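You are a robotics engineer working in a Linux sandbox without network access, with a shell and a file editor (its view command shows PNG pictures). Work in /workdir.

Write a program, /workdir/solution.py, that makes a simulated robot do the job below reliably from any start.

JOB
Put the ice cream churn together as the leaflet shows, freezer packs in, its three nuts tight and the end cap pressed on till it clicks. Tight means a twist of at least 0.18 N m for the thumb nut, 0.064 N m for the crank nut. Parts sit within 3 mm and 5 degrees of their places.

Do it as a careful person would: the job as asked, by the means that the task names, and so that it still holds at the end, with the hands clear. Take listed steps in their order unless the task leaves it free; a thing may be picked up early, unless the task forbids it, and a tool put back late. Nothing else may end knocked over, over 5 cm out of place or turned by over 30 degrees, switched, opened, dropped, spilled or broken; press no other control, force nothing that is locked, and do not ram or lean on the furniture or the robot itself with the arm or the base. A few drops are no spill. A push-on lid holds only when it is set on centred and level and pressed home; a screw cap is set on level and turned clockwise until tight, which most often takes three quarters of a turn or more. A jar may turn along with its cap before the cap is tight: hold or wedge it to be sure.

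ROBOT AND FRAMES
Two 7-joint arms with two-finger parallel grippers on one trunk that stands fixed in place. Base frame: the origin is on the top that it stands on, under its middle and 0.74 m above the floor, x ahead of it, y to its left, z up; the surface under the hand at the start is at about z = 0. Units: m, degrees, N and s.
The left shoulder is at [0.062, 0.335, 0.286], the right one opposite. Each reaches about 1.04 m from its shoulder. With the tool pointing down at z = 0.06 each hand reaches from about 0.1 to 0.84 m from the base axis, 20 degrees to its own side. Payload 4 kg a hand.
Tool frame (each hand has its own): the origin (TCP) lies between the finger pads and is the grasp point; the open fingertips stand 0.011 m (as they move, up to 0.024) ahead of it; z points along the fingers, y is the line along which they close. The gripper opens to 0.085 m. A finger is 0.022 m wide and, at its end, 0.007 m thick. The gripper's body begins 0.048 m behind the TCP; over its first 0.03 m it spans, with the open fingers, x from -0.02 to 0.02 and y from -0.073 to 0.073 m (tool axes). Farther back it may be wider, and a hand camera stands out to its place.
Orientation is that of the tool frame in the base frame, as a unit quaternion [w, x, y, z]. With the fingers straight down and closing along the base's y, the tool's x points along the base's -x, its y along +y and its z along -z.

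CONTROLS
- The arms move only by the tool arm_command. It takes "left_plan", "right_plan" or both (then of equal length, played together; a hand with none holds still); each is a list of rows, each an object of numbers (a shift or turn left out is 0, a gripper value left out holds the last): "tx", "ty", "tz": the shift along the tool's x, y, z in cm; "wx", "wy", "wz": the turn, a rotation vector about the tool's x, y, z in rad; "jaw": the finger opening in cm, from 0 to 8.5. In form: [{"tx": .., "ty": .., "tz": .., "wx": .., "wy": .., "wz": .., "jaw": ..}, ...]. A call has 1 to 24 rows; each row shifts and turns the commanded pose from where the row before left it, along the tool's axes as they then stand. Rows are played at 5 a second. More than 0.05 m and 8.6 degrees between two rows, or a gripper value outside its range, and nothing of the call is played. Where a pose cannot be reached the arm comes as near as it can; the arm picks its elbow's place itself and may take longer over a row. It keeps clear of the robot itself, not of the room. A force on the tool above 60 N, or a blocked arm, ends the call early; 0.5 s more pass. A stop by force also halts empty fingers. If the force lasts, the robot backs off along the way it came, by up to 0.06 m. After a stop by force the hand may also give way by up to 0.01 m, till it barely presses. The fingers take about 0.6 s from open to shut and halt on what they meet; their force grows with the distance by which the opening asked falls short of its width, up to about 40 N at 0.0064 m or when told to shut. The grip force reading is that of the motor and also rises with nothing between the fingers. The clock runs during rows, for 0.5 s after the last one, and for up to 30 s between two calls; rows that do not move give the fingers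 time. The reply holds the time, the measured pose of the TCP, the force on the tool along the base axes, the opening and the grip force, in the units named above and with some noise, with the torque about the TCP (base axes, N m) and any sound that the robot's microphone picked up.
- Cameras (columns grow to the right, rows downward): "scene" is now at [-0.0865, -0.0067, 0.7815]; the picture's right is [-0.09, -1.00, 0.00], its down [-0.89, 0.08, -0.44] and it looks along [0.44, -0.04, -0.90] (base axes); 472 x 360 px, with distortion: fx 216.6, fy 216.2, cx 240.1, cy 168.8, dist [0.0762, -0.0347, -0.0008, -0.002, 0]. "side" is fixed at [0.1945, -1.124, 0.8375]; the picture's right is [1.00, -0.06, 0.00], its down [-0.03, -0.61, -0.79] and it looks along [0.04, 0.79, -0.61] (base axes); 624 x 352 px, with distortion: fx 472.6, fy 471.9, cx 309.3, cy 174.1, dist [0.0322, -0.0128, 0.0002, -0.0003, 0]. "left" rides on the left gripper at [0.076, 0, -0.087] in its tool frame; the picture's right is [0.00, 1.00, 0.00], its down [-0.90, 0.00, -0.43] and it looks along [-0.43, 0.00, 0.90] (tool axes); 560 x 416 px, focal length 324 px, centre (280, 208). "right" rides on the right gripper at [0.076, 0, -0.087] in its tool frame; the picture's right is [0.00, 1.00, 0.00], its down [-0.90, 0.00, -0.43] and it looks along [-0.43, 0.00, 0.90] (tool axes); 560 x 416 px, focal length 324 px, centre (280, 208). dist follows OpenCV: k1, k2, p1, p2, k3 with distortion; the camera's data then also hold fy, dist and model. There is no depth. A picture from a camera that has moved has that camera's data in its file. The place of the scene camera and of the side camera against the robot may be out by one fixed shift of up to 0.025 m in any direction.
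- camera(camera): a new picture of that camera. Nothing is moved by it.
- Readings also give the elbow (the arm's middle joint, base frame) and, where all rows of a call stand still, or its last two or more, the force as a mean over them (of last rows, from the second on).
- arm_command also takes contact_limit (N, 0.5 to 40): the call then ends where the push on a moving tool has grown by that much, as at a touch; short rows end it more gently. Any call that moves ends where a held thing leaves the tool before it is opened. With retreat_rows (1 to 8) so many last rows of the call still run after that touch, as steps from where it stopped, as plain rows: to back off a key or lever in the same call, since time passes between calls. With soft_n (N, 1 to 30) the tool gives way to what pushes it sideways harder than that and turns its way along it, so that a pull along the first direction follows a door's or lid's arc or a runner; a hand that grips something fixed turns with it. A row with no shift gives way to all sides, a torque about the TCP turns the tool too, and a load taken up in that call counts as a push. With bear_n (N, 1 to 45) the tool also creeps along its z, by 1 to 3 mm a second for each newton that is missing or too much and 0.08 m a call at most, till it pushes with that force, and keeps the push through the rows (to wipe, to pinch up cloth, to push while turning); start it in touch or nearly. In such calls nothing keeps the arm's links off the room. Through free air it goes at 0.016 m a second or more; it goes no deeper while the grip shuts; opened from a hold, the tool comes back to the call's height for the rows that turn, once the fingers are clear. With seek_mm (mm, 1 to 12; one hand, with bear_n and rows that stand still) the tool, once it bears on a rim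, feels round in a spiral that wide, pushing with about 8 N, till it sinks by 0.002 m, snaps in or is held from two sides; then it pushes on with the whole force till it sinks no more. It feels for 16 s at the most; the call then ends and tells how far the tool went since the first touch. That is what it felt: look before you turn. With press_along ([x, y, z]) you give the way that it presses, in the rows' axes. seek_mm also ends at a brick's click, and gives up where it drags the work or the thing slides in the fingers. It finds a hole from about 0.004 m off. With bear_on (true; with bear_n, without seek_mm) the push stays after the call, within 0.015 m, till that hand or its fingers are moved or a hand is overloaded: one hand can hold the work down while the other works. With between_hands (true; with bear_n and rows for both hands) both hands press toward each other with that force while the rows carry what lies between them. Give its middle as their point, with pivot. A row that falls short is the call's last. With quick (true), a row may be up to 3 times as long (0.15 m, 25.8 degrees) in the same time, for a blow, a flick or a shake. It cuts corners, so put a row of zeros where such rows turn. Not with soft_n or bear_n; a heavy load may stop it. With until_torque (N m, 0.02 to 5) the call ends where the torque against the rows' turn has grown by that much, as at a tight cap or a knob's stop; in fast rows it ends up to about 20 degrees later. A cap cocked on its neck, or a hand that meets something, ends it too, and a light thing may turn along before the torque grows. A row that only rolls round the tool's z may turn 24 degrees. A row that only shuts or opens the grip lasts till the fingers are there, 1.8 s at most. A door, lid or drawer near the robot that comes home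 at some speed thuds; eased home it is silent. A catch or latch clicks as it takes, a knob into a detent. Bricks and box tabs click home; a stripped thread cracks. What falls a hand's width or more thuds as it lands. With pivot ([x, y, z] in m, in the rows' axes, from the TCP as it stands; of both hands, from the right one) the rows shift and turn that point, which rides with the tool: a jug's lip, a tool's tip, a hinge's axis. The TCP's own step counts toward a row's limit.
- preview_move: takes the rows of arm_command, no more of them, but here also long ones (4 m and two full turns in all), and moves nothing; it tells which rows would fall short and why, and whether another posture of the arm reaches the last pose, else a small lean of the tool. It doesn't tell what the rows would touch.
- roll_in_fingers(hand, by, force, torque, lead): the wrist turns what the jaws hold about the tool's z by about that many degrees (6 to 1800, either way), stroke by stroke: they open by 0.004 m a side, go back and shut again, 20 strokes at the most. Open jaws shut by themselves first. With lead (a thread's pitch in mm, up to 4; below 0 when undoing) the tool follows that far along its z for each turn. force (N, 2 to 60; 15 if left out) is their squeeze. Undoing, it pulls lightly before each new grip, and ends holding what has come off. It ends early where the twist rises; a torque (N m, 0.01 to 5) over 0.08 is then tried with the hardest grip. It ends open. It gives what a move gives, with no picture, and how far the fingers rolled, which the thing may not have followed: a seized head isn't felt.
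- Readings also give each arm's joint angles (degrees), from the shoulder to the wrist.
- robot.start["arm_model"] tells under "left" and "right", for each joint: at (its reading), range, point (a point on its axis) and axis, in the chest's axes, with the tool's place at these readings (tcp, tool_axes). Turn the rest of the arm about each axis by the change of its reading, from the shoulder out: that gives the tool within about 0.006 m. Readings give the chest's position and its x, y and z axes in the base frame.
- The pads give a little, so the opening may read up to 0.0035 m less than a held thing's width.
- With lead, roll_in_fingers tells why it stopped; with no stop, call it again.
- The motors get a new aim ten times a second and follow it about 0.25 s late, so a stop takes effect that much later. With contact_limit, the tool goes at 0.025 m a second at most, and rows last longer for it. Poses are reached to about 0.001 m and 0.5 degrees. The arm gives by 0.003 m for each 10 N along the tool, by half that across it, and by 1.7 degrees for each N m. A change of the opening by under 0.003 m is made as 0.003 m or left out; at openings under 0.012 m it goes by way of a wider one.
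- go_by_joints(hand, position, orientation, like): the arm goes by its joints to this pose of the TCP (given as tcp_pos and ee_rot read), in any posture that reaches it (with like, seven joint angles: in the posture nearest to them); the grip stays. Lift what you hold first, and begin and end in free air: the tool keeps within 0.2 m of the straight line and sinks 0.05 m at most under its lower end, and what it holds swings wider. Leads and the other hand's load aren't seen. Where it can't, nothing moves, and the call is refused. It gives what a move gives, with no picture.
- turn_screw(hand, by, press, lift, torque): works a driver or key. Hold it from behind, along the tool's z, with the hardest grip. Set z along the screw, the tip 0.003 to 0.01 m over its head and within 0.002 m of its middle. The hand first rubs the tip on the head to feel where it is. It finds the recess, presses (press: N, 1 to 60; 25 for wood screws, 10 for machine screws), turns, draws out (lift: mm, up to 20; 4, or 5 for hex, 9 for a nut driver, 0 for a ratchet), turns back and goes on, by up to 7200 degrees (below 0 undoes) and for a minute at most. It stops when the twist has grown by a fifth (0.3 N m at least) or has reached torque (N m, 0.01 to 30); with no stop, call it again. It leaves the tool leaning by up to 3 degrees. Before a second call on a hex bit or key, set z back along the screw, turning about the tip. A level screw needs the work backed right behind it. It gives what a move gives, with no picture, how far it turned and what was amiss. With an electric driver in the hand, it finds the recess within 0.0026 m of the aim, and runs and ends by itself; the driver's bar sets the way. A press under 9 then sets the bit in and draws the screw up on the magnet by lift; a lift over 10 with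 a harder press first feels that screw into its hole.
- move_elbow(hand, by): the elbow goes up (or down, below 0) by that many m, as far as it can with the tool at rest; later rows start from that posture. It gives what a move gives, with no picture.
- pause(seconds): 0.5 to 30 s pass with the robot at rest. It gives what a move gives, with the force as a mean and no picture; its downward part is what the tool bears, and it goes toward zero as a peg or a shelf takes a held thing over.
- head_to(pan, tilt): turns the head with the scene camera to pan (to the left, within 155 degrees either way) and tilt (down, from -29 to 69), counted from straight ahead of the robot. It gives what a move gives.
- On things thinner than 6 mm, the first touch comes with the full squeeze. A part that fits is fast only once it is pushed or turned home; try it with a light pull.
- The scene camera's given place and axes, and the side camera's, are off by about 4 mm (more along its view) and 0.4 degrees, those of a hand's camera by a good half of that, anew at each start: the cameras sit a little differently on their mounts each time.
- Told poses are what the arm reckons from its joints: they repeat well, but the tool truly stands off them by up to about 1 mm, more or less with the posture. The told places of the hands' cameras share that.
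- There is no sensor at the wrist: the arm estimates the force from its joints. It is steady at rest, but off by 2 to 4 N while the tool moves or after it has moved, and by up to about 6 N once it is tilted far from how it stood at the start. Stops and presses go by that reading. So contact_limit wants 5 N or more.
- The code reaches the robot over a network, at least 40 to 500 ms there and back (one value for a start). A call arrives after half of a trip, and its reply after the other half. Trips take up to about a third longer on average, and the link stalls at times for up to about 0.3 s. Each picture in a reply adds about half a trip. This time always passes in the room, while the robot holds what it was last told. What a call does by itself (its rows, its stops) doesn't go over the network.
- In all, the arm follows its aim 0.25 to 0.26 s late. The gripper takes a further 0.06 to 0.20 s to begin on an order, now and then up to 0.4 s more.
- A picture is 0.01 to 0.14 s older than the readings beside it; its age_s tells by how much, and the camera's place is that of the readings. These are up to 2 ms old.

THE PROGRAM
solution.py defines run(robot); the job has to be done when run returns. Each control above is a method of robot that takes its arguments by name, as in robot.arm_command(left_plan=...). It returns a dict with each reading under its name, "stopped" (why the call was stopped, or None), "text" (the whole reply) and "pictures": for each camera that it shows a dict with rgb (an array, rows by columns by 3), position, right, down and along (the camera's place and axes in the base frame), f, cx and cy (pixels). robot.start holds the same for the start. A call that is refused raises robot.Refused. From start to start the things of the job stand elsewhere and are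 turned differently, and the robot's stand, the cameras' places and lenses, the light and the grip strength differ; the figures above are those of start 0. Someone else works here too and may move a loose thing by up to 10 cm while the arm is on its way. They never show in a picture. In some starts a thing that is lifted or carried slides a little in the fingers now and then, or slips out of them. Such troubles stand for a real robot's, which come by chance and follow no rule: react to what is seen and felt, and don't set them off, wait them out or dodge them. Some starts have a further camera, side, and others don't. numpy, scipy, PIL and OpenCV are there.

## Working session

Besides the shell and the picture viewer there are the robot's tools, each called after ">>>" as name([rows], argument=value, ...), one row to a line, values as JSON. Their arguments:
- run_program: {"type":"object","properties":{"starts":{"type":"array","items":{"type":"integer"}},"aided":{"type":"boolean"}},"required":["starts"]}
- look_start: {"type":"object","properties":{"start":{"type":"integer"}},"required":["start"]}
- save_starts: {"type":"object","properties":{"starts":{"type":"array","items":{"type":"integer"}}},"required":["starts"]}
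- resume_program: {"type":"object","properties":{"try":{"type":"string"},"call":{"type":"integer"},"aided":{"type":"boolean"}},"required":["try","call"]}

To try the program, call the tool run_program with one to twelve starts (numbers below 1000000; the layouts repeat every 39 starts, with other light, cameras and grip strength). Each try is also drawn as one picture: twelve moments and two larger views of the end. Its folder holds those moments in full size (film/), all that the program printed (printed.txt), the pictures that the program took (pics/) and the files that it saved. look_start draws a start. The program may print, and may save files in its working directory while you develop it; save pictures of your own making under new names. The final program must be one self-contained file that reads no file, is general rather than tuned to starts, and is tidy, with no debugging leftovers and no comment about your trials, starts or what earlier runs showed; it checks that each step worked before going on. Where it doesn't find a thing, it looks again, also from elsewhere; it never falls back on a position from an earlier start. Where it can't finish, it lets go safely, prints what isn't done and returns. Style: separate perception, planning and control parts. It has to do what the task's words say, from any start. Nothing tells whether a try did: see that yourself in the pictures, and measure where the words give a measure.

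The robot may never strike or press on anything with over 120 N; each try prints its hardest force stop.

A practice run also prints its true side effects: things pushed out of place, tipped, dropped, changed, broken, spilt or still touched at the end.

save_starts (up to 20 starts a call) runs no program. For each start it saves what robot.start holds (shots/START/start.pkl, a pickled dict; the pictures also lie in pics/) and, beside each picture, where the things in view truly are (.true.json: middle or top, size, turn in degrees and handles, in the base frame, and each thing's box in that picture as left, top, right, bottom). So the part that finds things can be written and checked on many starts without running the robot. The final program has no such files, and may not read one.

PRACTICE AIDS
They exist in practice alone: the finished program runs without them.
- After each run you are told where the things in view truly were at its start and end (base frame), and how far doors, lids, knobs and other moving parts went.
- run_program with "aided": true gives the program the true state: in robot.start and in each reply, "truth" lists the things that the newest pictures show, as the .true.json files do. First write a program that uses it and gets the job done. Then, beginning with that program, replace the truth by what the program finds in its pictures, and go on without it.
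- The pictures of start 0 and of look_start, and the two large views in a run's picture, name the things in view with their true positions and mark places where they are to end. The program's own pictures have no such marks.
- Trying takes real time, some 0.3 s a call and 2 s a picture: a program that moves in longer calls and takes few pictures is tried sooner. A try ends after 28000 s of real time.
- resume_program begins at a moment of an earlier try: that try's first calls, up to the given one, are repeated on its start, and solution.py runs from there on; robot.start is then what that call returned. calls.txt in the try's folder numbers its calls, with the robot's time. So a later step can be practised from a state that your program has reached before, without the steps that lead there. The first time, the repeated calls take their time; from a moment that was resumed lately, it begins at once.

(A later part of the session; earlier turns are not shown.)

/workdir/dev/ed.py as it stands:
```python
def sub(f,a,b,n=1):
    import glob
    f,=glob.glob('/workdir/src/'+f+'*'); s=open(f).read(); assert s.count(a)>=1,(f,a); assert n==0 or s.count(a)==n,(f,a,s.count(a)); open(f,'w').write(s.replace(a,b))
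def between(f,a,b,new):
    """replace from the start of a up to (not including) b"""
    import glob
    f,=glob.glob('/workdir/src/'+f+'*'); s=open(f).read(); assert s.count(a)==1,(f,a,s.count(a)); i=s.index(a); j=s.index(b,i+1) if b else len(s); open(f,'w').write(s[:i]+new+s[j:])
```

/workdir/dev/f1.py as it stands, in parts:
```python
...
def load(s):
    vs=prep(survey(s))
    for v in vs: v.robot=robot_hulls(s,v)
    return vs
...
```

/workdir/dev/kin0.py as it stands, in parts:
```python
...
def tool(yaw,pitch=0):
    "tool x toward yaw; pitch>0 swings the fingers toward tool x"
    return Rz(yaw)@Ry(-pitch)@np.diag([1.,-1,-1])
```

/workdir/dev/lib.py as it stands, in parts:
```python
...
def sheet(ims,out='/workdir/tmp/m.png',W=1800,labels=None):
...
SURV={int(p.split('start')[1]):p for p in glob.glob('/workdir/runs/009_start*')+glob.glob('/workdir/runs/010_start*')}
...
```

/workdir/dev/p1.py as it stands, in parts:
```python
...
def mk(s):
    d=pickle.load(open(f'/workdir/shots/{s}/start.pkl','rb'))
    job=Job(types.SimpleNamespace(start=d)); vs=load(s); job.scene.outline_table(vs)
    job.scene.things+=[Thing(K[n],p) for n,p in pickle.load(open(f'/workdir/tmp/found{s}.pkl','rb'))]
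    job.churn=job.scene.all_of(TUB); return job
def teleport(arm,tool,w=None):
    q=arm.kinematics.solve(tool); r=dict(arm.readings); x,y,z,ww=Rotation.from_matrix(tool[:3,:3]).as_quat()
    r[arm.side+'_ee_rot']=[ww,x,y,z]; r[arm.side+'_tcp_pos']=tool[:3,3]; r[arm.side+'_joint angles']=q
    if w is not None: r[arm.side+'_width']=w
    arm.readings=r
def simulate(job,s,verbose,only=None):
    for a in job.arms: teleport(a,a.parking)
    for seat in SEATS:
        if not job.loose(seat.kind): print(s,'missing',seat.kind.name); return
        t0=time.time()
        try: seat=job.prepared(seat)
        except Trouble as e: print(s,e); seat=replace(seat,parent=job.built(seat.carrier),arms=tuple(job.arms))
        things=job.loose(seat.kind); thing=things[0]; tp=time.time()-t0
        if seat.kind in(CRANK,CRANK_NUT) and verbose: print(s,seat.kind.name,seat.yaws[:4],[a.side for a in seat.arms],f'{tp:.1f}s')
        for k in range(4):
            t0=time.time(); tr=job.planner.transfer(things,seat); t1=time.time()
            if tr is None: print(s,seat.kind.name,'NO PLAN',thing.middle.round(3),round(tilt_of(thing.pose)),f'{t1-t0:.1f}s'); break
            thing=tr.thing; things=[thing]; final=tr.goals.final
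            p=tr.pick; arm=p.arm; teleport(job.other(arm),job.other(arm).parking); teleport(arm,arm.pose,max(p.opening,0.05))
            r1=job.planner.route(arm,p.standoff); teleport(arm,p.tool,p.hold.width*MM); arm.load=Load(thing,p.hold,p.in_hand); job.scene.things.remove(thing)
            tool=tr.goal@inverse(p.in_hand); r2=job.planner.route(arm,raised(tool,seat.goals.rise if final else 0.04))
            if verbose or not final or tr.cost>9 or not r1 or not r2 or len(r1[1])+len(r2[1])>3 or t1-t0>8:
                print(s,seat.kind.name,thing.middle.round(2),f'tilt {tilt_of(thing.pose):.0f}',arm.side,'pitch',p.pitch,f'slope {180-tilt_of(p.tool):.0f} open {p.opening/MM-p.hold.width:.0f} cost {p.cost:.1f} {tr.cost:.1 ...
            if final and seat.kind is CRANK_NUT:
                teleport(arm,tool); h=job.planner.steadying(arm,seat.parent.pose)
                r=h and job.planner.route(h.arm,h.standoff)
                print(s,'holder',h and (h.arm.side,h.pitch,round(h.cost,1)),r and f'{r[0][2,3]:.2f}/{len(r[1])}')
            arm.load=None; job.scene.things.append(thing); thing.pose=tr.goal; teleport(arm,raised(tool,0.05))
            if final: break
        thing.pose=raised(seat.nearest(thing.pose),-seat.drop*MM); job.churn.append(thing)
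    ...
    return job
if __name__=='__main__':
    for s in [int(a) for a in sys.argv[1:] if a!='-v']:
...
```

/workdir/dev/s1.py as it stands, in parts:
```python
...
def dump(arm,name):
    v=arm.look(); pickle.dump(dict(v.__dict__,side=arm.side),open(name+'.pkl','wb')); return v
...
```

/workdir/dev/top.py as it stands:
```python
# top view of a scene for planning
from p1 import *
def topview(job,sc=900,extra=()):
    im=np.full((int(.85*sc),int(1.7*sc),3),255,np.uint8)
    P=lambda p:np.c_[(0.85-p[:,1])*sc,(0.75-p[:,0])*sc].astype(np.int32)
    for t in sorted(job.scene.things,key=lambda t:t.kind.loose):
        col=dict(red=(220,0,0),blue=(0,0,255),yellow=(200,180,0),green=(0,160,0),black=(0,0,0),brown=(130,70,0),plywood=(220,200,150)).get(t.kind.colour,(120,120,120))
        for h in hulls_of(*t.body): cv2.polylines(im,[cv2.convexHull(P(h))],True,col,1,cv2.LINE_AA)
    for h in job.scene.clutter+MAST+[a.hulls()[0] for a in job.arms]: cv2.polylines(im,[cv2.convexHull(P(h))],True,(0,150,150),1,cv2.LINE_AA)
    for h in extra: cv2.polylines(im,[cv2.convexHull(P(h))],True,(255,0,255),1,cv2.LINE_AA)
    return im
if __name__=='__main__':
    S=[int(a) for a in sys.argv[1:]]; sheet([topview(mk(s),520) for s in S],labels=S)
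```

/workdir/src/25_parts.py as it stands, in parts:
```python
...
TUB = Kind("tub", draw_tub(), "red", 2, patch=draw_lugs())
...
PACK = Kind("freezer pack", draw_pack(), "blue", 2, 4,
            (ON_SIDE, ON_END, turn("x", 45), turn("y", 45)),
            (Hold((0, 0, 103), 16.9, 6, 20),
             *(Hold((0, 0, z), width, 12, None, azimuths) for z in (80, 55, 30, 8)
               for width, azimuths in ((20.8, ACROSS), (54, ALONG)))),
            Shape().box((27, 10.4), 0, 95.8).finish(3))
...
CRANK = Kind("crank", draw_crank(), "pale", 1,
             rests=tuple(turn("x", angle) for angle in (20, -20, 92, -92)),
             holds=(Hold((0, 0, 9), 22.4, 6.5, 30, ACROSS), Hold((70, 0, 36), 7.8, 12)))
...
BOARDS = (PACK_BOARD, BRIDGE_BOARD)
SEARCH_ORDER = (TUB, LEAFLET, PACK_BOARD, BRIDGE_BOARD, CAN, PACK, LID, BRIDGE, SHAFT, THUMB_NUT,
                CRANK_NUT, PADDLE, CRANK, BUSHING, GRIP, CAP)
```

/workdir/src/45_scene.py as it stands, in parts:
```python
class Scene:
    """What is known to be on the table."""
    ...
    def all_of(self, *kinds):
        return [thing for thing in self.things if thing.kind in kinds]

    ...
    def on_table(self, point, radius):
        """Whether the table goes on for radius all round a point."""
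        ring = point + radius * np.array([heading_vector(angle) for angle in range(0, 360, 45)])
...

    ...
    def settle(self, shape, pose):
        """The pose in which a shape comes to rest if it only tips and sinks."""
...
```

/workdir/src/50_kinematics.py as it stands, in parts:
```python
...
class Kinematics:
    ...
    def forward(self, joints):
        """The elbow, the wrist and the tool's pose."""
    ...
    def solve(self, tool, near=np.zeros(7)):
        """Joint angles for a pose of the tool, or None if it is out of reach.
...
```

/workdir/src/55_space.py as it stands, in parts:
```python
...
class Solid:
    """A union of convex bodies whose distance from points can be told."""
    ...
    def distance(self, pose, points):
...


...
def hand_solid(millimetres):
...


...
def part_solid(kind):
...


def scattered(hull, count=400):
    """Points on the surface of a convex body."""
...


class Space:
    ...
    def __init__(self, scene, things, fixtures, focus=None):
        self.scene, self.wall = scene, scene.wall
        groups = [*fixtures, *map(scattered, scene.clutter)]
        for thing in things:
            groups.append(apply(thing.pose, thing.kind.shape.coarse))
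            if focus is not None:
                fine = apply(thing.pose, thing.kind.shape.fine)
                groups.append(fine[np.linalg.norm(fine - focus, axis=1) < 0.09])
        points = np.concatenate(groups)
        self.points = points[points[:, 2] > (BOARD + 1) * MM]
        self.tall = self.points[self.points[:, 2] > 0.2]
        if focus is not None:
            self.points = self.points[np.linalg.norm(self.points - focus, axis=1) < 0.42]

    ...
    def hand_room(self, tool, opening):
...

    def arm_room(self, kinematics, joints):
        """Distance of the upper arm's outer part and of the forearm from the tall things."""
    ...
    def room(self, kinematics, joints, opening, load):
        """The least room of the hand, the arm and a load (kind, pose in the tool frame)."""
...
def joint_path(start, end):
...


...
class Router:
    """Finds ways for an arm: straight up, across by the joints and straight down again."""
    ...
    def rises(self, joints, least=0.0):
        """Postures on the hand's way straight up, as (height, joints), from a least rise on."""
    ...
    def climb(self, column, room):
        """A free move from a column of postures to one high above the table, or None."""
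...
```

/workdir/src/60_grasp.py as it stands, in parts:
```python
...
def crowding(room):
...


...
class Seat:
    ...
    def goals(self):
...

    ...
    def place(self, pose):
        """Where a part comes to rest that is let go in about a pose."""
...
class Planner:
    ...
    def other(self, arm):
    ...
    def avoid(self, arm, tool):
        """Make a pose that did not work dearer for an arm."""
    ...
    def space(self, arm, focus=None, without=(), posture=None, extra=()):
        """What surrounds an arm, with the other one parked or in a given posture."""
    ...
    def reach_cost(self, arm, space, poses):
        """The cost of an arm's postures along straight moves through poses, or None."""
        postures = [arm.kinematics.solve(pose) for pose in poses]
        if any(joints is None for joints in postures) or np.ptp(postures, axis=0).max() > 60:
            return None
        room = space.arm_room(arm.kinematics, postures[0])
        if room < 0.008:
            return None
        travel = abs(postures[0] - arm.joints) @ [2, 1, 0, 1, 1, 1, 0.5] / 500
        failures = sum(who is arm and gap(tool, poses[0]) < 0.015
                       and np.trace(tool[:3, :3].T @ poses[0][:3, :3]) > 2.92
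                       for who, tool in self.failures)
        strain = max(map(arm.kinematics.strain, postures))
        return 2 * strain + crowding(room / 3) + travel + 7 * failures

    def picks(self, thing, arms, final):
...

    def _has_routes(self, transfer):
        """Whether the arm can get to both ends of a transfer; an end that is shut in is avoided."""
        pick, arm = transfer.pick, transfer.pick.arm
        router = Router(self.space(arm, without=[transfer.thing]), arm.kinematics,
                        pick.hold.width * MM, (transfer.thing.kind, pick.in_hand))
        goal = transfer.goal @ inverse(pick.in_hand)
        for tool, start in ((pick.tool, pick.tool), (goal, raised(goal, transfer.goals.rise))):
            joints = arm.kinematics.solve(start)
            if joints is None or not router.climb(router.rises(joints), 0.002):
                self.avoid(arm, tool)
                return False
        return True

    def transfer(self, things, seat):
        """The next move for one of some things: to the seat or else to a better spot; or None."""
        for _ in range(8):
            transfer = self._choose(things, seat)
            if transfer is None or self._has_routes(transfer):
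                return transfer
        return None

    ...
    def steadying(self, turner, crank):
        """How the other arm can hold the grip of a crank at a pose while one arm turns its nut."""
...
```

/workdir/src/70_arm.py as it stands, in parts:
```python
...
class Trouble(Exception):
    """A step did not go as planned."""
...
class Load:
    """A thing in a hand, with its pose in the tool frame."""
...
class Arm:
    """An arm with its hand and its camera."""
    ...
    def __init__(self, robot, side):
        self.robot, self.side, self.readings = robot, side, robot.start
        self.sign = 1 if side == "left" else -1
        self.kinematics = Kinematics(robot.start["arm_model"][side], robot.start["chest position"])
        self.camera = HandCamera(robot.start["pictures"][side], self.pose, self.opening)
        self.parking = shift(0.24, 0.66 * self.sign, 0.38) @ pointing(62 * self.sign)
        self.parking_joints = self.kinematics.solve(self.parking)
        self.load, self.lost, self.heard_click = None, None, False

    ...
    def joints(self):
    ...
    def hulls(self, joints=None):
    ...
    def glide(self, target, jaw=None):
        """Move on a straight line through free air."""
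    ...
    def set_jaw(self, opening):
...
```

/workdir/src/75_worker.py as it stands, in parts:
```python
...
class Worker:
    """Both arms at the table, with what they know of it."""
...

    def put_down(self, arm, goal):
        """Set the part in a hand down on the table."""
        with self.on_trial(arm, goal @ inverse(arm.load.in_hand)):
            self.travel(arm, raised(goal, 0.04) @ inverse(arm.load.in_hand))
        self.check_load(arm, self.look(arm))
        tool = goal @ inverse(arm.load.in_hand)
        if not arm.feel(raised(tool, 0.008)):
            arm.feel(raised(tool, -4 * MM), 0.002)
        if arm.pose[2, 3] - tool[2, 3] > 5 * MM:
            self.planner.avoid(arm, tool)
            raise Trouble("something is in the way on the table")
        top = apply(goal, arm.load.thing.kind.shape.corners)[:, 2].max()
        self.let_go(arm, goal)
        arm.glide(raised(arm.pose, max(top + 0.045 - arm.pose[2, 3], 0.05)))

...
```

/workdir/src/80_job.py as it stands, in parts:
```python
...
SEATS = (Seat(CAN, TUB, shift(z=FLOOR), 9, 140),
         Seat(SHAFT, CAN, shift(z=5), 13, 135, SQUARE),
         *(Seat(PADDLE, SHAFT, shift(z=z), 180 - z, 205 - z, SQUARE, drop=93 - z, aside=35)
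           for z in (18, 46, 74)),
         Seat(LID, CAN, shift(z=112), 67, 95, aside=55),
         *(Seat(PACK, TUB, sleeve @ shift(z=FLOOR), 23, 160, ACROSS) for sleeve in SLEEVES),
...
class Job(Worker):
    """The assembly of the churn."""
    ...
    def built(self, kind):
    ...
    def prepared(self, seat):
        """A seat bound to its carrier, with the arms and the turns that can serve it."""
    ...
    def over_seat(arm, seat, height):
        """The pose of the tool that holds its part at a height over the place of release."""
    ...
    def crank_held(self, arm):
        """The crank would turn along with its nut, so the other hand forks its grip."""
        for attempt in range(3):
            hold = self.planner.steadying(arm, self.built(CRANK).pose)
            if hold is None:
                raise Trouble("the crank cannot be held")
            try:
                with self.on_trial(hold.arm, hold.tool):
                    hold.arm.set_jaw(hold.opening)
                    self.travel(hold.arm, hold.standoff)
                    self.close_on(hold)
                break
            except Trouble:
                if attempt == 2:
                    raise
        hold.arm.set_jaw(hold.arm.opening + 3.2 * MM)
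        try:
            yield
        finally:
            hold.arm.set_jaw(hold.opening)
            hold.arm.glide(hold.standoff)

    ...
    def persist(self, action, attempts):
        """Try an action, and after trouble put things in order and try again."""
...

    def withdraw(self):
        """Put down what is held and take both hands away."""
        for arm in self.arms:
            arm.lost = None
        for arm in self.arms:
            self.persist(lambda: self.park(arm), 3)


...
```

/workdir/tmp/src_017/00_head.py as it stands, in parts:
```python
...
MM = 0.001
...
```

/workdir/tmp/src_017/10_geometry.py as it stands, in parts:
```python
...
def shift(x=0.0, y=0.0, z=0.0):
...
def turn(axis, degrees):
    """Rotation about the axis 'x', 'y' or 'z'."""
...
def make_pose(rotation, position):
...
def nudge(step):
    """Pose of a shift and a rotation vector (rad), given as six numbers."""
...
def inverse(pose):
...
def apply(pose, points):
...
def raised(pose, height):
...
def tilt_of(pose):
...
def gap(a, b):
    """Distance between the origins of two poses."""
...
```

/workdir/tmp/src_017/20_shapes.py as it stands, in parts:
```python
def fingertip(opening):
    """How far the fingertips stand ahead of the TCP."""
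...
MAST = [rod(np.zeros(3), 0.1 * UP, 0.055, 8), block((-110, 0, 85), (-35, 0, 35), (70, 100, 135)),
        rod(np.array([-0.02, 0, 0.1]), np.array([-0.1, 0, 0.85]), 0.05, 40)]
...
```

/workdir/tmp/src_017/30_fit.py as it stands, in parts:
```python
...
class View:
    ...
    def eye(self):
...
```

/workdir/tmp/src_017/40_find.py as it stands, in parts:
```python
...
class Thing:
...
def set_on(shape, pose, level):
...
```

```bash
cd /workdir/dev; export OMP_NUM_THREADS=1 OPENBLAS_NUM_THREADS=1; cat > mkscenes.py <<'E'
from p1 import *
import os
out=pickle.load(open('/workdir/tmp/scenes.pkl','rb')) if os.path.exists('/workdir/tmp/scenes.pkl') else {}
for s in range(39):
    if s in out: continue
    fs=[f for f in glob.glob(f'/workdir/runs/0*_start{s}/state01.pkl') if int(f.split('/')[-2][:3])>=14]
    if fs:
        st=pickle.load(open(sorted(fs)[-1],'rb')); out[s]={k:st[k] for k in('start','things','clutter','table')}
    elif s in SURV:
        job=mk(s); d=pickle.load(open(f'/workdir/shots/{s}/start.pkl','rb'))
        out[s]=dict(start=dict(d,pictures={k:d['pictures'][k] for k in('left','right')}),things=[(t.kind.name,t.pose,0.8) for t in job.scene.things],clutter=job.scene.clutter,table=job.scene.table)
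    else: print('missing',s); continue
    t=out[s]['table']; W=Scene().table.shape[1]
    if t.shape[1]<W:
        pad=np.zeros((t.shape[0],W-t.shape[1]),np.uint8); pad[:,:13]=t[:,-8:-7]; t=np.c_[t,pad]; t[:,-pad.shape[1]-7:-pad.shape[1]]=t[:,-pad.shape[1]-8:-pad.shape[1]-7]; out[s]['table']=t
    print(s,len(out[s]['things']),t.shape,end=' | ')
pickle.dump(out,open('/workdir/tmp/scenes.pkl','wb'))
E
python mkscenes.py
cat > mock.py <<'E'
# kinematic mock with perfect perception: mock.py [-v] [-pSLIP] [-sSEED] [-kNAME] starts
from lib import *
import types,traceback,os
K={k.name:k for k in SEARCH_ORDER}; SC=pickle.load(open('/workdir/tmp/scenes.pkl','rb'))
OPT={a[1]:a[2:] for a in sys.argv[1:] if a[0]=='-'}; V='v' in OPT; PS=float(OPT.get('p',0)); SEED=int(OPT.get('s',0))
W=None
def say(*a):
    W.log.append(' '.join(map(str,a)))
    if V: print('   ',*a)
def f3(p): return str(np.round(np.array(p)*1000).astype(int))
class World:
    class Refused(Exception): pass
    def __init__(s,n):
        s.n=n; s.start=SC[n]['start']; s.read={k:v for k,v in s.start.items() if k not in('pictures','arm_model')}; s.read['stopped']=None; s.read['text']=''
        s.things=[Thing(K[k],p.copy()) for k,p,_ in SC[n]['things']]; s.held={}; s.rng=np.random.default_rng(n+1000*SEED); s.log=[]; s.slip=None; s.hits={}; s.calls=0; s.free=None; s.drops=[]
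    def arm(s,side): return s.job.arms[side=='right']
    def pose(s,side):
        w,x,y,z=s.read[side+'_ee_rot']; return make_pose(Rotation.from_quat([x,y,z,w]).as_matrix(),s.read[side+'_tcp_pos'])
    def put(s,side,tool,q):
        x,y,z,w=Rotation.from_matrix(tool[:3,:3]).as_quat(); s.read=dict(s.read); s.read.update({side+'_ee_rot':[w,x,y,z],side+'_tcp_pos':tool[:3,3].copy(),side+'_joint angles':q})
        if side in s.held: t,ih=s.held[side]; t.pose=tool@ih
    def audit(s,side,tools,what):
        held=s.held.get(side,(None,))[0]; op=s.read[side+'_width']
        for t in s.things:
            if t is held or t is s.free: continue
            near=[T for T in tools if np.linalg.norm(T[:3,3]-t.middle)<0.3+t.kind.shape.radius]
            if not near: continue
            pts=apply(t.pose,t.kind.shape.coarse); pts=pts[pts[:,2]>0.009]
            d=min(hand_solid(round(op/MM)).distance(T,pts) for T in near)
            if held and what=='swing': d=min(d,min(part_solid(held.kind).distance(T@s.held[side][1],pts) for T in near))
            if d<-0.0025: say('HIT',what,side,t.kind.name,round(d*1000)); s.hits[t.kind.name]=d
    def drop(s,side):
        t,_=s.held.pop(side); sc=s.job.scene; rests=list(t.kind.rests)
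        if t.kind is PACK: rests=rests[:3]
        for k in range(300):
            rest=rests[s.rng.integers(len(rests))]; c=t.middle*[1,1,0]+np.r_[s.rng.normal(0,0.03+k/3000,2),0]
            pose=shift(*c)@turn('z',s.rng.uniform(0,360))@shift(*-apply(rest,t.kind.shape.middle))@rest
            pose=sc.settle(t.kind.shape,set_on(t.kind.shape,pose,0.008)); 
            pts=np.concatenate([apply(o.pose,o.kind.shape.coarse) for o in s.things if o is not t]+MAST+[a.hulls()[0] for a in s.job.arms]+[scattered(c) for c in sc.clutter]); pts=pts[pts[:,2]>0.009]
            inside=any(part_solid(o.kind).distance(o.pose,apply(pose,t.kind.shape.coarse))<0 for o in s.things if o is not t and o.kind not in BOARDS) or any(Solid([c]).distance(np.eye(4),apply(pose,t.kind.shape.coarse))<0 for c in sc.clutter+MAST[:1]+[a.hulls()[0] for a in s.job.arms])
            if not inside and sc.on_table(c,0.03) and part_solid(t.kind).distance(pose,pts)>0.001 and hand_solid(round(s.read[side+'_width']/MM)).distance(s.pose(side),apply(pose,t.kind.shape.coarse))>0: break
        t.pose=pose; s.slip=None; s.read[side+'_width']=0.0; say('DROP',t.kind.name,f3(t.middle),round(tilt_of(pose))); s.drops.append(round(tilt_of(pose)))
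        return dict(s.read,stopped='the held thing left the tool')
    def jaw(s,side,w):
        s.read=dict(s.read); T=s.pose(side); op=s.read[side+'_width']
        if w>op: s.held.pop(side,None)
        elif side not in s.held:
            for t in s.things:
                if not t.kind.loose or gap(t.pose,T)>0.3: continue
                p=apply(inverse(T)@t.pose,t.kind.shape.fine); tip=fingertip(op)
                p=p[(abs(p[:,0])<0.011)&(abs(p[:,1])<op/2)&(p[:,2]<tip)&(p[:,2]>tip-0.038)]
                if len(p) and 2*abs(p[:,1]).max()>w:
                    if s.pick is None or gap(s.pick.part,t.pose)>0.002: say('HIT jaw closes on',t.kind.name); s.hits['jaw']=1
                    else:
                        w=(s.pick.hold.width-0.4)*MM
                        if s.pick.hold is not None and t not in s.built: s.held[side]=(t,inverse(T)@t.pose); s.slip=side if s.rng.random()<PS*(len(s.drops)<1) else None
                        break
        else: w=op
        s.read[side+'_width']=w
    def arm_command(s,left_plan=None,right_plan=None,**o):
        side='left' if left_plan else 'right'; kin=s.arm(side).kinematics; s.calls+=1; tools=[]; stopped=None
        for row in left_plan or right_plan:
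            if 'jaw' in row: s.jaw(side,row['jaw']/100)
            step=np.array([row.get(k,0) for k in('tx','ty','tz','wx','wy','wz')])/[100,100,100,1,1,1]
            if not step.any(): tools.append(s.pose(side)); continue
            T=s.pose(side)@nudge(step); q=kin.solve(T,np.array(s.read[side+'_joint angles']))
            if q is None: q=kin.solve(T)
            if q is None: say('ROW OUT OF RANGE',f3(T[:3,3])); q=s.read[side+'_joint angles']; s.hits['range']=1
            s.put(side,T,q); tools.append(T)
            if s.slip==side and side in s.held and T[2,3]>0.07 and s.rng.random()<0.5: return s.drop(side)
        if not s.inserting: s.audit(side,tools[::2]+tools[-1:],'row')
        return dict(s.read)
    def go_by_joints(s,hand,like,**o):
        kin=s.arm(hand).kinematics; s.calls+=1
        s.audit(hand,[kin.forward(q)[2] for q in joint_path(np.array(s.read[hand+'_joint angles']),np.array(like))[::2]],'swing')
        if s.slip==hand and hand in s.held: return s.drop(hand)
        s.put(hand,kin.forward(np.array(like))[2],np.array(like)); return dict(s.read)
def wrapm(cls,name):
    def deco(f):
        old=getattr(cls,name); setattr(cls,name,lambda self,*a,**k:f(old,self,*a,**k))
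    return deco
def sees(v,p):
    l=apply(inverse(v.camera),p); return l[2]>0.05 and abs(l[0]/l[2])<0.8 and abs(l[1]/l[2])<0.6
def unknown(scene,kind): return [t for t in W.things if t.kind is kind and all(gap(t.pose,o.pose)>0.002 for o in scene.all_of(kind))]
Worker.look=lambda self,arm:types.SimpleNamespace(tool=arm.pose,camera=arm.pose@arm.camera.mount,opening=arm.opening)
Worker.check_load=lambda self,arm,view:None
def find(self,kind,views,near=None,reach=0.13):
    c=[t for t in unknown(self,kind) if any(sees(v,t.middle) for v in views) and (near is None or np.linalg.norm((t.middle-near)[:2])<reach)]
    return Thing(kind,c[0].pose.copy(),0.8) if c else None
Scene.find=find
def update(self,thing,views,reach=0.13):
    if not sees(views[0],thing.middle): say('NOT IN VIEW',thing.kind.name); W.hits['view']=1
    t=min((t for t in W.things if t.kind is thing.kind),key=lambda t:gap(t.pose,thing.pose))
    if gap(t.pose,thing.pose)>reach: return False
    thing.pose=t.pose.copy(); return True
Scene.update=update
Job.refit=lambda self,arm,view,thing,spread,pose=None:types.SimpleNamespace(pose=thing.pose if pose is None else pose,support=0.8,count=100)
def lower(self,arm,seat):
    W.inserting=True; W.slip=None; arm.glide(self.over_seat(arm,seat,0)); W.inserting=False; return True
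Job.lower=lower
def screw(self,arm,seat,nut): arm.set_jaw(0.034)
Job.screw=screw
def press(self,force,**o): self.heard_click=True
Arm.press=press
@wrapm(Worker,'close_on')
def _(old,self,pick):
    W.pick=pick; W.free=min(W.things,key=lambda t:gap(t.pose,pick.part))
    try: old(self,pick)
    finally: W.pick=W.free=None
@wrapm(Worker,'let_go')
def _(old,self,arm,pose):
    t=W.held[arm.side][0]; old(self,arm,pose); t.pose=pose.copy()
@wrapm(Planner,'transfer')
def _(old,self,things,seat):
    t0=time.process_time(); t=old(self,things,seat); dt=time.process_time()-t0; W.slow=max(W.slow,dt)
    say('plan',*([t.pick.arm.side,f3(t.thing.middle),'tilt',round(tilt_of(t.thing.pose)),'pitch',t.pick.pitch,'hold',t.thing.kind.holds.index(t.pick.hold),f'cost {t.cost:.1f}','final' if t.goals.final else f'to {f3(t.goal[:3,3])} tilt {tilt_of(t.goal):.0f}'] if t else ['NONE']),f'{dt:.1f}s'); return t
@wrapm(Worker,'put_down')
def _(old,self,arm,goal): W.relays+=1; old(self,arm,goal)
_i=Exception.__init__
def _t(self,*a): _i(self,*a); say('TROUBLE',*a)
Trouble.__init__=_t
def make(n):
    global W
    W=World(n); W.pick=None; W.inserting=False; W.built=[]; W.slow=0; W.relays=0; job=W.job=Job(W)
    job.scene.things+=[Thing(t.kind,t.pose.copy(),0.8) for t in W.things]; job.scene.clutter,job.scene.table=SC[n]['clutter'],SC[n]['table']; job.churn=job.scene.all_of(TUB)
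    for a in job.arms: W.put(a.side,a.parking,a.parking_joints); a.camera.tint=0
    for a in job.arms: a.readings=dict(W.read)
    return job
def force(job,seat):
    seat=replace(seat,parent=job.built(seat.carrier)); W.held.clear()
    loose=[t for t in W.things if t.kind is seat.kind and t not in W.built]; t=max(loose,key=lambda t:tilt_of(t.pose)+1000*all(gap(t.pose,o.pose)>0.002 for o in job.scene.things))
    t.pose=seat.place(np.eye(4)); th=Thing(t.kind,t.pose.copy()); job.churn.append(th)
    job.scene.things[:]=job.churn+[Thing(o.kind,o.pose.copy()) for o in W.things if all(gap(o.pose,c.pose)>1e-6 or o.kind is not c.kind for c in job.churn)]
    for a in job.arms: a.load=a.lost=None; W.put(a.side,a.parking,a.parking_joints)
    for a in job.arms: a.readings=dict(W.read)
def trial(n):
    job=make(n); t0=time.process_time(); bad=0
    for i,seat in enumerate(SEATS):
        W.log=[]; W.hits={}; W.drops=[]; W.slow=0; W.relays=0; fail=None; c0=W.calls
        if V: print('==',seat.kind.name)
        if 'k' in OPT and seat.kind.name.replace(' ','') not in OPT['k'].split(','): force(job,seat)
        else:
            try: job.persist(partial(job.install_next,len(job.churn)+1),int(OPT.get('t',4)))
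            except (Trouble,Failure) as e: fail=str(e)
            except Exception: fail=traceback.format_exc()
            tr=[l for l in W.log if l.startswith('TROUBLE') and 'slipped' not in l]
            if fail or W.hits or W.slow>15 or W.relays>2 or tr:
                print(n,seat.kind.name,'FAIL '+fail if fail else 'ok',[l for l in W.log if l.startswith('DROP')],list(dict.fromkeys(l for l in W.log if l.startswith(('HIT','ROW','NOT'))))[:3],list(dict.fromkeys(l[8:] for l in tr if l[8:]!=fail))[:2],f'relays {W.relays} slow {W.slow:.0f}',flush=True)
                pickle.dump(dict(n=n,step=i,things=[(t.kind.name,t.pose) for t in job.scene.things],churn=[job.scene.things.index(t) for t in job.churn],read=W.read,log=W.log,load=[a.load and (a.load.thing.kind.name,a.load.thing.kind.holds.index(a.load.hold),a.load.in_hand) for a in job.arms]),open(f'/workdir/tmp/mock/{SEED}_{n}_{i}.pkl','wb'))
            if fail: force(job,seat); bad+=1
        W.built=[t for t in W.things if any(t.kind is c.kind and gap(t.pose,c.pose)<0.012 for c in job.churn)]
        for t in W.built: t.pose=min(job.churn,key=lambda c:gap(t.pose,c.pose)+(c.kind is not t.kind)).pose.copy()
    try: job.withdraw()
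    except Trouble as e: print(n,'withdraw',e)
    return bad,time.process_time()-t0
def case(name):
    d=pickle.load(open(f'/workdir/tmp/mock/{name}.pkl','rb')); job=make(d['n'])
    job.scene.things[:]=[Thing(K[k],p) for k,p in d['things']]; job.churn=[job.scene.things[i] for i in d['churn']]; W.things=[Thing(t.kind,t.pose.copy()) for t in job.scene.things]; W.read=d['read']
    W.built=[W.things[i] for i in d['churn']]
    for a,l in zip(job.arms,d['load']):
        a.readings=dict(W.read)
        if l: a.load=Load(Thing(K[l[0]],a.pose@l[2]),K[l[0]].holds[l[1]],l[2]); t=Thing(K[l[0]],a.part); W.things.append(t); W.held[a.side]=(t,l[2])
    job.log=d['log']; job.step=d['step']; return job
if __name__=='__main__':
    os.makedirs('/workdir/tmp/mock',exist_ok=True); R=[trial(n) for n in [int(a) for a in sys.argv[1:] if a[0]!='-']]
    print('fails',sum(r[0] for r in R),'of',len(R),'runs; cpu',[round(r[1]) for r in R])
E
timeout 550 python mock.py 0 22 26 33
```

```text
0 22 (601, 281) | 1 22 (601, 281) | 2 22 (601, 281) | 3 22 (601, 281) | 4 22 (601, 281) | 5 22 (601, 281) | 6 22 (601, 281) | 7 22 (601, 281) | 8 22 (601, 281) | 9 22 (601, 281) | 10 22 (601, 281) | 11 22 (601, 281) | 12 22 (601, 281) | 13 22 (601, 281) | 14 22 (601, 281) | 15 22 (601, 281) | 16 22 (601, 281) | 17 22 (601, 281) | 18 22 (601, 281) | 19 22 (601, 281) | 20 22 (601, 281) | 21 22 (601, 281) | 22 22 (601, 281) | 23 22 (601, 281) | 24 22 (601, 281) | 25 22 (601, 281) | 26 22 (601, 281) | 27 22 (601, 281) | 28 22 (601, 281) | 29 22 (601, 281) | 30 22 (601, 281) | 31 22 (601, 281) | 32 22 (601, 281) | 33 22 (601, 281) | 34 22 (601, 281) | 35 22 (601, 281) | 36 22 (601, 281) | missing 37
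38 22 (601, 281) | 0 crank nut ok [] ['HIT jaw closes on crank'] [] relays 0 slow 0
22 crank nut ok [] ['HIT jaw closes on crank'] [] relays 1 slow 1
26 crank nut ok [] ['HIT jaw closes on crank'] [] relays 0 slow 0
33 crank nut ok [] ['HIT jaw closes on crank'] [] relays 0 slow 0
fails 0 of 4 runs; cpu [42, 54, 44, 37]
```

```bash
cd /workdir/dev; export OMP_NUM_THREADS=1 OPENBLAS_NUM_THREADS=1; sed -i 's/if not t.kind.loose or gap(t.pose,T)>0.3: continue/if not t.kind.loose or gap(t.pose,T)>0.3 or (t.kind is CRANK and t in s.built): continue/' mock.py; cat > mk2.sh <<'E'
#!/bin/bash
# mock on all layouts in two processes
cd /workdir/dev; export OMP_NUM_THREADS=1 OPENBLAS_NUM_THREADS=1
python mock.py "$@" $(seq 0 2 38) > ../tmp/ma.txt 2>&1 &
python mock.py "$@" $(seq 1 2 35) > ../tmp/mb.txt 2>&1; wait
sort -n -s -k1,1 ../tmp/ma.txt ../tmp/mb.txt | cut -c1-260
E
chmod +x mk2.sh; ./mk2.sh
```

```text
Still running in the background as job /tmp/bash_jobs.1000/1a3b5a578b37 (pid 7063).
```

```bash
cat /tmp/bash_jobs.1000/1a3b5a578b37/stdout
```

```text
fails 0 of 20 runs; cpu [40, 36, 58, 31, 38, 40, 30, 36, 37, 38, 35, 50, 31, 41, 52, 48, 60, 33, 45, 37]
fails 2 of 18 runs; cpu [40, 34, 35, 29, 35, 67, 40, 48, 39, 41, 36, 36, 56, 33, 43, 56, 29, 26]
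4 end cap ok [] [] ['the left arm has no free way'] relays 2 slow 6
5 freezer pack FAIL the right arm has no free way [] [] [] relays 0 slow 2
25 crank nut FAIL the right arm has no free way [] [] [] relays 4 slow 1
```

```bash
cd /workdir/dev; export OMP_NUM_THREADS=1 OPENBLAS_NUM_THREADS=1; ls ../tmp/mock; cat > t4.py <<'E'
import sys; names=sys.argv[1:]; sys.argv=sys.argv[:1]
from mock import *
from top import topview
ims=[]
for nm in names:
    job=case(nm); print('==',nm); print(*job.log[:14],sep='\n')
    for a in job.arms: print(a.side,a.pose[:3,3],round(180-tilt_of(a.pose)),a.joints.round(),round(a.opening,3),a.load and a.load.thing.kind.name)
    ims.append(topview(job,520,[h for a in job.arms for h in a.hulls()[1:]]))
sheet(ims,labels=names)
E
python t4.py 0_4_17 0_5_9 0_25_16 2>&1 | cut -c1-200
```

```text
0_0_16.pkl
0_22_16.pkl
0_25_16.pkl
0_26_16.pkl
0_33_16.pkl
0_4_17.pkl
0_5_9.pkl
== 0_4_17
plan left [ 166 -231    7] tilt 99 pitch -75 hold 1 cost 9.5 to [ 143 -198   10] tilt 99 5.5s
plan left [ 166 -231    7] tilt 99 pitch -75 hold 1 cost 9.0 to [ 143 -198   10] tilt 99 4.0s
plan left [ 150 -200    9] tilt 99 pitch 60 hold 0 cost 18.5 to [ 370 -360    8] tilt 0 1.2s
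TROUBLE the left arm has no free way
plan right [ 150 -200    9] tilt 99 pitch 60 hold 0 cost 14.9 to [ 450 -340    8] tilt 0 1.5s
plan right [ 150 -200    9] tilt 99 pitch 60 hold 0 cost 13.9 to [ 450 -340    8] tilt 0 1.5s
plan right [ 450 -340   15] tilt 0 pitch 0 hold 0 cost 1.4 final 0.2s
plan right [ 450 -340   15] tilt 0 pitch 0 hold 0 cost 0.6 final 0.2s
left [0.2399 0.66   0.38  ] 0 [-61.   8.   0.  85.   0.  88.  -1.] 0.025 None
right [ 0.3345 -0.0995  0.3212] 0 [ 40.   6.  -0.  97.   0.  77. 106.] 0.025 None
== 0_5_9
plan right [147 279  10] tilt 90 pitch -52 hold 2 cost 21.0 to [ 550 -380   -1] tilt 0 1.5s
TROUBLE the right arm has no free way
plan right [147 279  10] tilt 90 pitch -52 hold 2 cost 28.0 to [ 550 -380   -1] tilt 0 1.4s
TROUBLE the right arm has no free way
plan right [147 279  10] tilt 90 pitch -52 hold 2 cost 35.0 to [ 550 -380   -1] tilt 0 1.5s
TROUBLE the right arm has no free way
plan right [147 279  10] tilt 90 pitch -52 hold 2 cost 42.0 to [ 550 -380   -1] tilt 0 1.5s
TROUBLE the right arm has no free way
left [0.24 0.66 0.38] 0 [-62.   8.   0.  84.   0.  88.   0.] 0.024 None
right [ 0.24 -0.66  0.38] 0 [-62.   8.  -0.  85.   0.  88.  -0.] 0.085 None
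== 0_25_16
plan right [ 337 -536   17] tilt 0 pitch 0 hold 0 cost 2.1 to [350 200   8] tilt 0 0.9s
plan right [ 337 -536   17] tilt 0 pitch 0 hold 0 cost 1.9 to [350 200   8] tilt 0 0.9s
plan left [350 200  17] tilt 0 pitch 0 hold 0 cost 1.3 final 0.2s
plan left [350 200  17] tilt 0 pitch 0 hold 0 cost 0.4 final 0.1s
TROUBLE the right arm has no free way
TROUBLE the right arm has no free way
TROUBLE the right arm has no free way
plan left [350 200  17] tilt 0 pitch 0 hold 0 cost 0.4 final 0.1s
plan left [350 200  17] tilt 0 pitch 0 hold 0 cost 0.4 final 0.1s
TROUBLE the right arm has no free way
TROUBLE the right arm has no free way
TROUBLE the right arm has no free way
plan left [350 200  17] tilt 0 pitch 0 hold 0 cost 0.4 final 0.1s
plan left [350 200  17] tilt 0 pitch 0 hold 0 cost 0.4 final 0.1s
left [ 0.2931 -0.1307  0.2113] 0 [64. 33.  0. 79. -0. 68. 12.] 0.025 crank nut
right [ 0.24 -0.66  0.38] 0 [-62.   8.  -0.  84.  -0.  88.   0.] 0.037 None
```

```bash
cd /workdir/dev; export OMP_NUM_THREADS=1 OPENBLAS_NUM_THREADS=1; cat > t5.py <<'E'
from mock import *
from top import topview
def diag(job,arm,target):
    sp=job.planner.space(arm,posture=job.other(arm).joints); r=Router(sp,arm.kinematics,arm.opening,arm.burden); end=arm.kinematics.solve(target)
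    print('end',end,'hand',sp.hand_room(target,arm.opening),'arm',sp.arm_room(arm.kinematics,end))
    for nm,q in(('start',arm.joints),('end',end)):
        col=r.rises(q); print(nm,[(round(h,2),round(sp.room(arm.kinematics,j,arm.opening,arm.burden)*1000)) for h,j in col],[bool(r.climb(col,x)) for x in(.02,.008,.002,0)])
    return arm.kinematics.hulls(end,arm.opening)[1:]
if __name__=='__main__':
    job=case('0_5_9'); seat=job.prepared(SEATS[9]); tr=job.planner.transfer(job.loose(PACK),seat); a=tr.pick.arm
    r=dict(a.readings); r[a.side+'_width']=tr.pick.opening; a.readings=r
    ims=[topview(job,700,diag(job,a,tr.pick.standoff))]
    job=case('0_25_16'); h=job.planner.steadying(job.arms[0],job.built(CRANK).pose); print(h.pitch,h.cost,180-tilt_of(h.tool),job.arms[0].joints)
    ims.append(topview(job,700,diag(job,h.arm,h.standoff)+job.arms[0].hulls()[1:])); sheet(ims,W=1200)
E
python t5.py
```

```text
end [ 90.8397  37.5491  -0.     123.1019 -36.8172 -20.8627  19.0425] hand -0.0027669407427310944 arm 0.004514987148289712
start [(np.float64(0.38), 30), (np.float64(0.41), 30), (np.float64(0.44), 30), (np.float64(0.47), 30)] [True, True, True, True]
end [(np.float64(0.08), -3), (np.float64(0.11), -1), (np.float64(0.14), 2), (np.float64(0.17), 6), (np.float64(0.2), 8), (np.float64(0.23), 11), (np.float64(0.26), 15), (np.float64(0.29), 17), (np.float64(0.32), 20), (np.float64(0.35), 23), (np.float64(0.38), 26), (np.float64(0.41), 29), (np.float64(0.44), 30), (np.float64(0.47), 30), (np.float64(0.5), 30)] [True, True, True, True]
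-55 6.413881711987722 54.99991346223004 [63.6616 32.8588  0.     79.2469 -0.0025 67.8984 11.8402]
end [95.7211 34.5423 -0.     95.1783 31.1316 97.1677 29.0463] hand 0.026620332151651382 arm -0.003309270134475642
start [(np.float64(0.38), 30), (np.float64(0.41), 30), (np.float64(0.44), 30), (np.float64(0.47), 30)] [True, True, True, True]
end [(np.float64(0.25), -13), (np.float64(0.28), -7), (np.float64(0.31), -3), (np.float64(0.34), 3)] [False, False, True, True]
```

View /workdir/tmp/m.png

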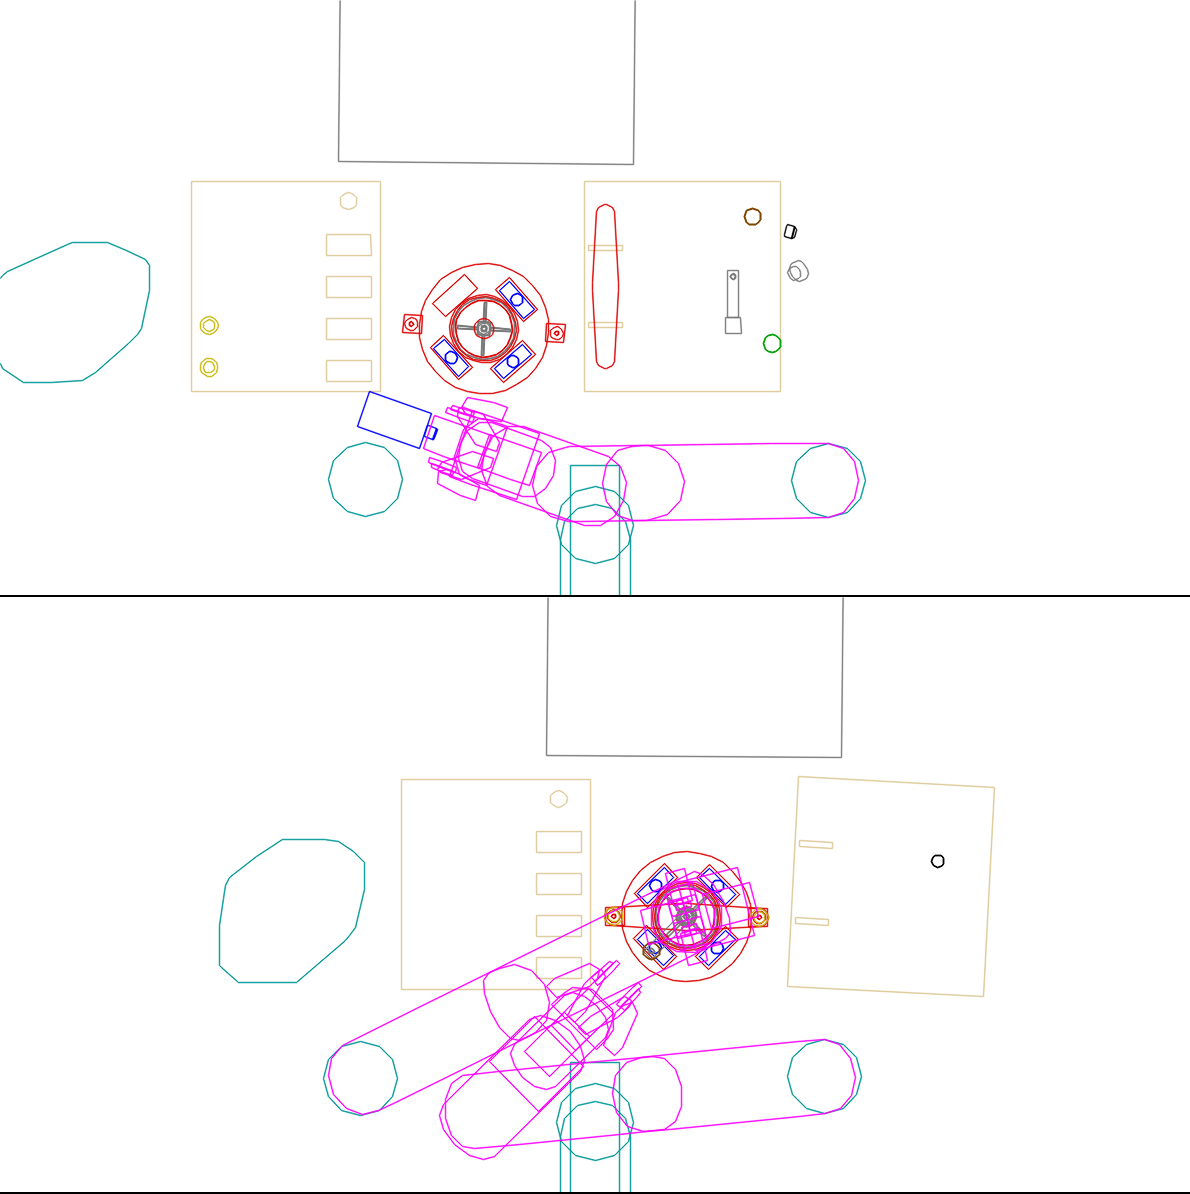

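```bash
cd /workdir/dev; python - <<'E'
from ed import *
sub('55','axis=1) < 0.42]','axis=1) < 0.5]')
sub('60','room = space.arm_room(arm.kinematics, postures[0])','room = min(space.arm_room(arm.kinematics, joints) for joints in postures)')
between('60','    def _has_routes(','    def transfer(','''    def _has_routes(self, transfer):
        """Whether the arm can get to all ends of a transfer; one that is shut in is avoided."""
        pick, arm = transfer.pick, transfer.pick.arm
        empty = Router(self.space(arm), arm.kinematics, pick.opening, None)
        laden = Router(self.space(arm, without=[transfer.thing]), arm.kinematics,
                       pick.hold.width * MM, (transfer.thing.kind, pick.in_hand))
        goal = transfer.goal @ inverse(pick.in_hand)
        for router, tool, start in ((empty, pick.tool, pick.standoff), (laden, pick.tool, pick.tool),
                                    (laden, goal, raised(goal, transfer.goals.rise))):
            joints = arm.kinematics.solve(start)
            if joints is None or not router.climb(router.rises(joints), 0.002):
                self.avoid(arm, tool)
                return False
        return True

''')
sub('60','''        strain = max(map(arm.kinematics.strain, postures))
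        return 2 * strain + crowding(room / 3) + travel + 7 * failures
''','''        strain = max(map(arm.kinematics.strain, postures))
        return 2 * strain + crowding(room / 3) + travel + 7 * failures if failures < 3 else None
''')
E
./mk2.sh -p1 -s1 -t3 > ../tmp/mk.txt; cat ../tmp/mk.txt | wc -l
```

```text
Still running in the background as job /tmp/bash_jobs.1000/538ba64f694b (pid 7229).
```

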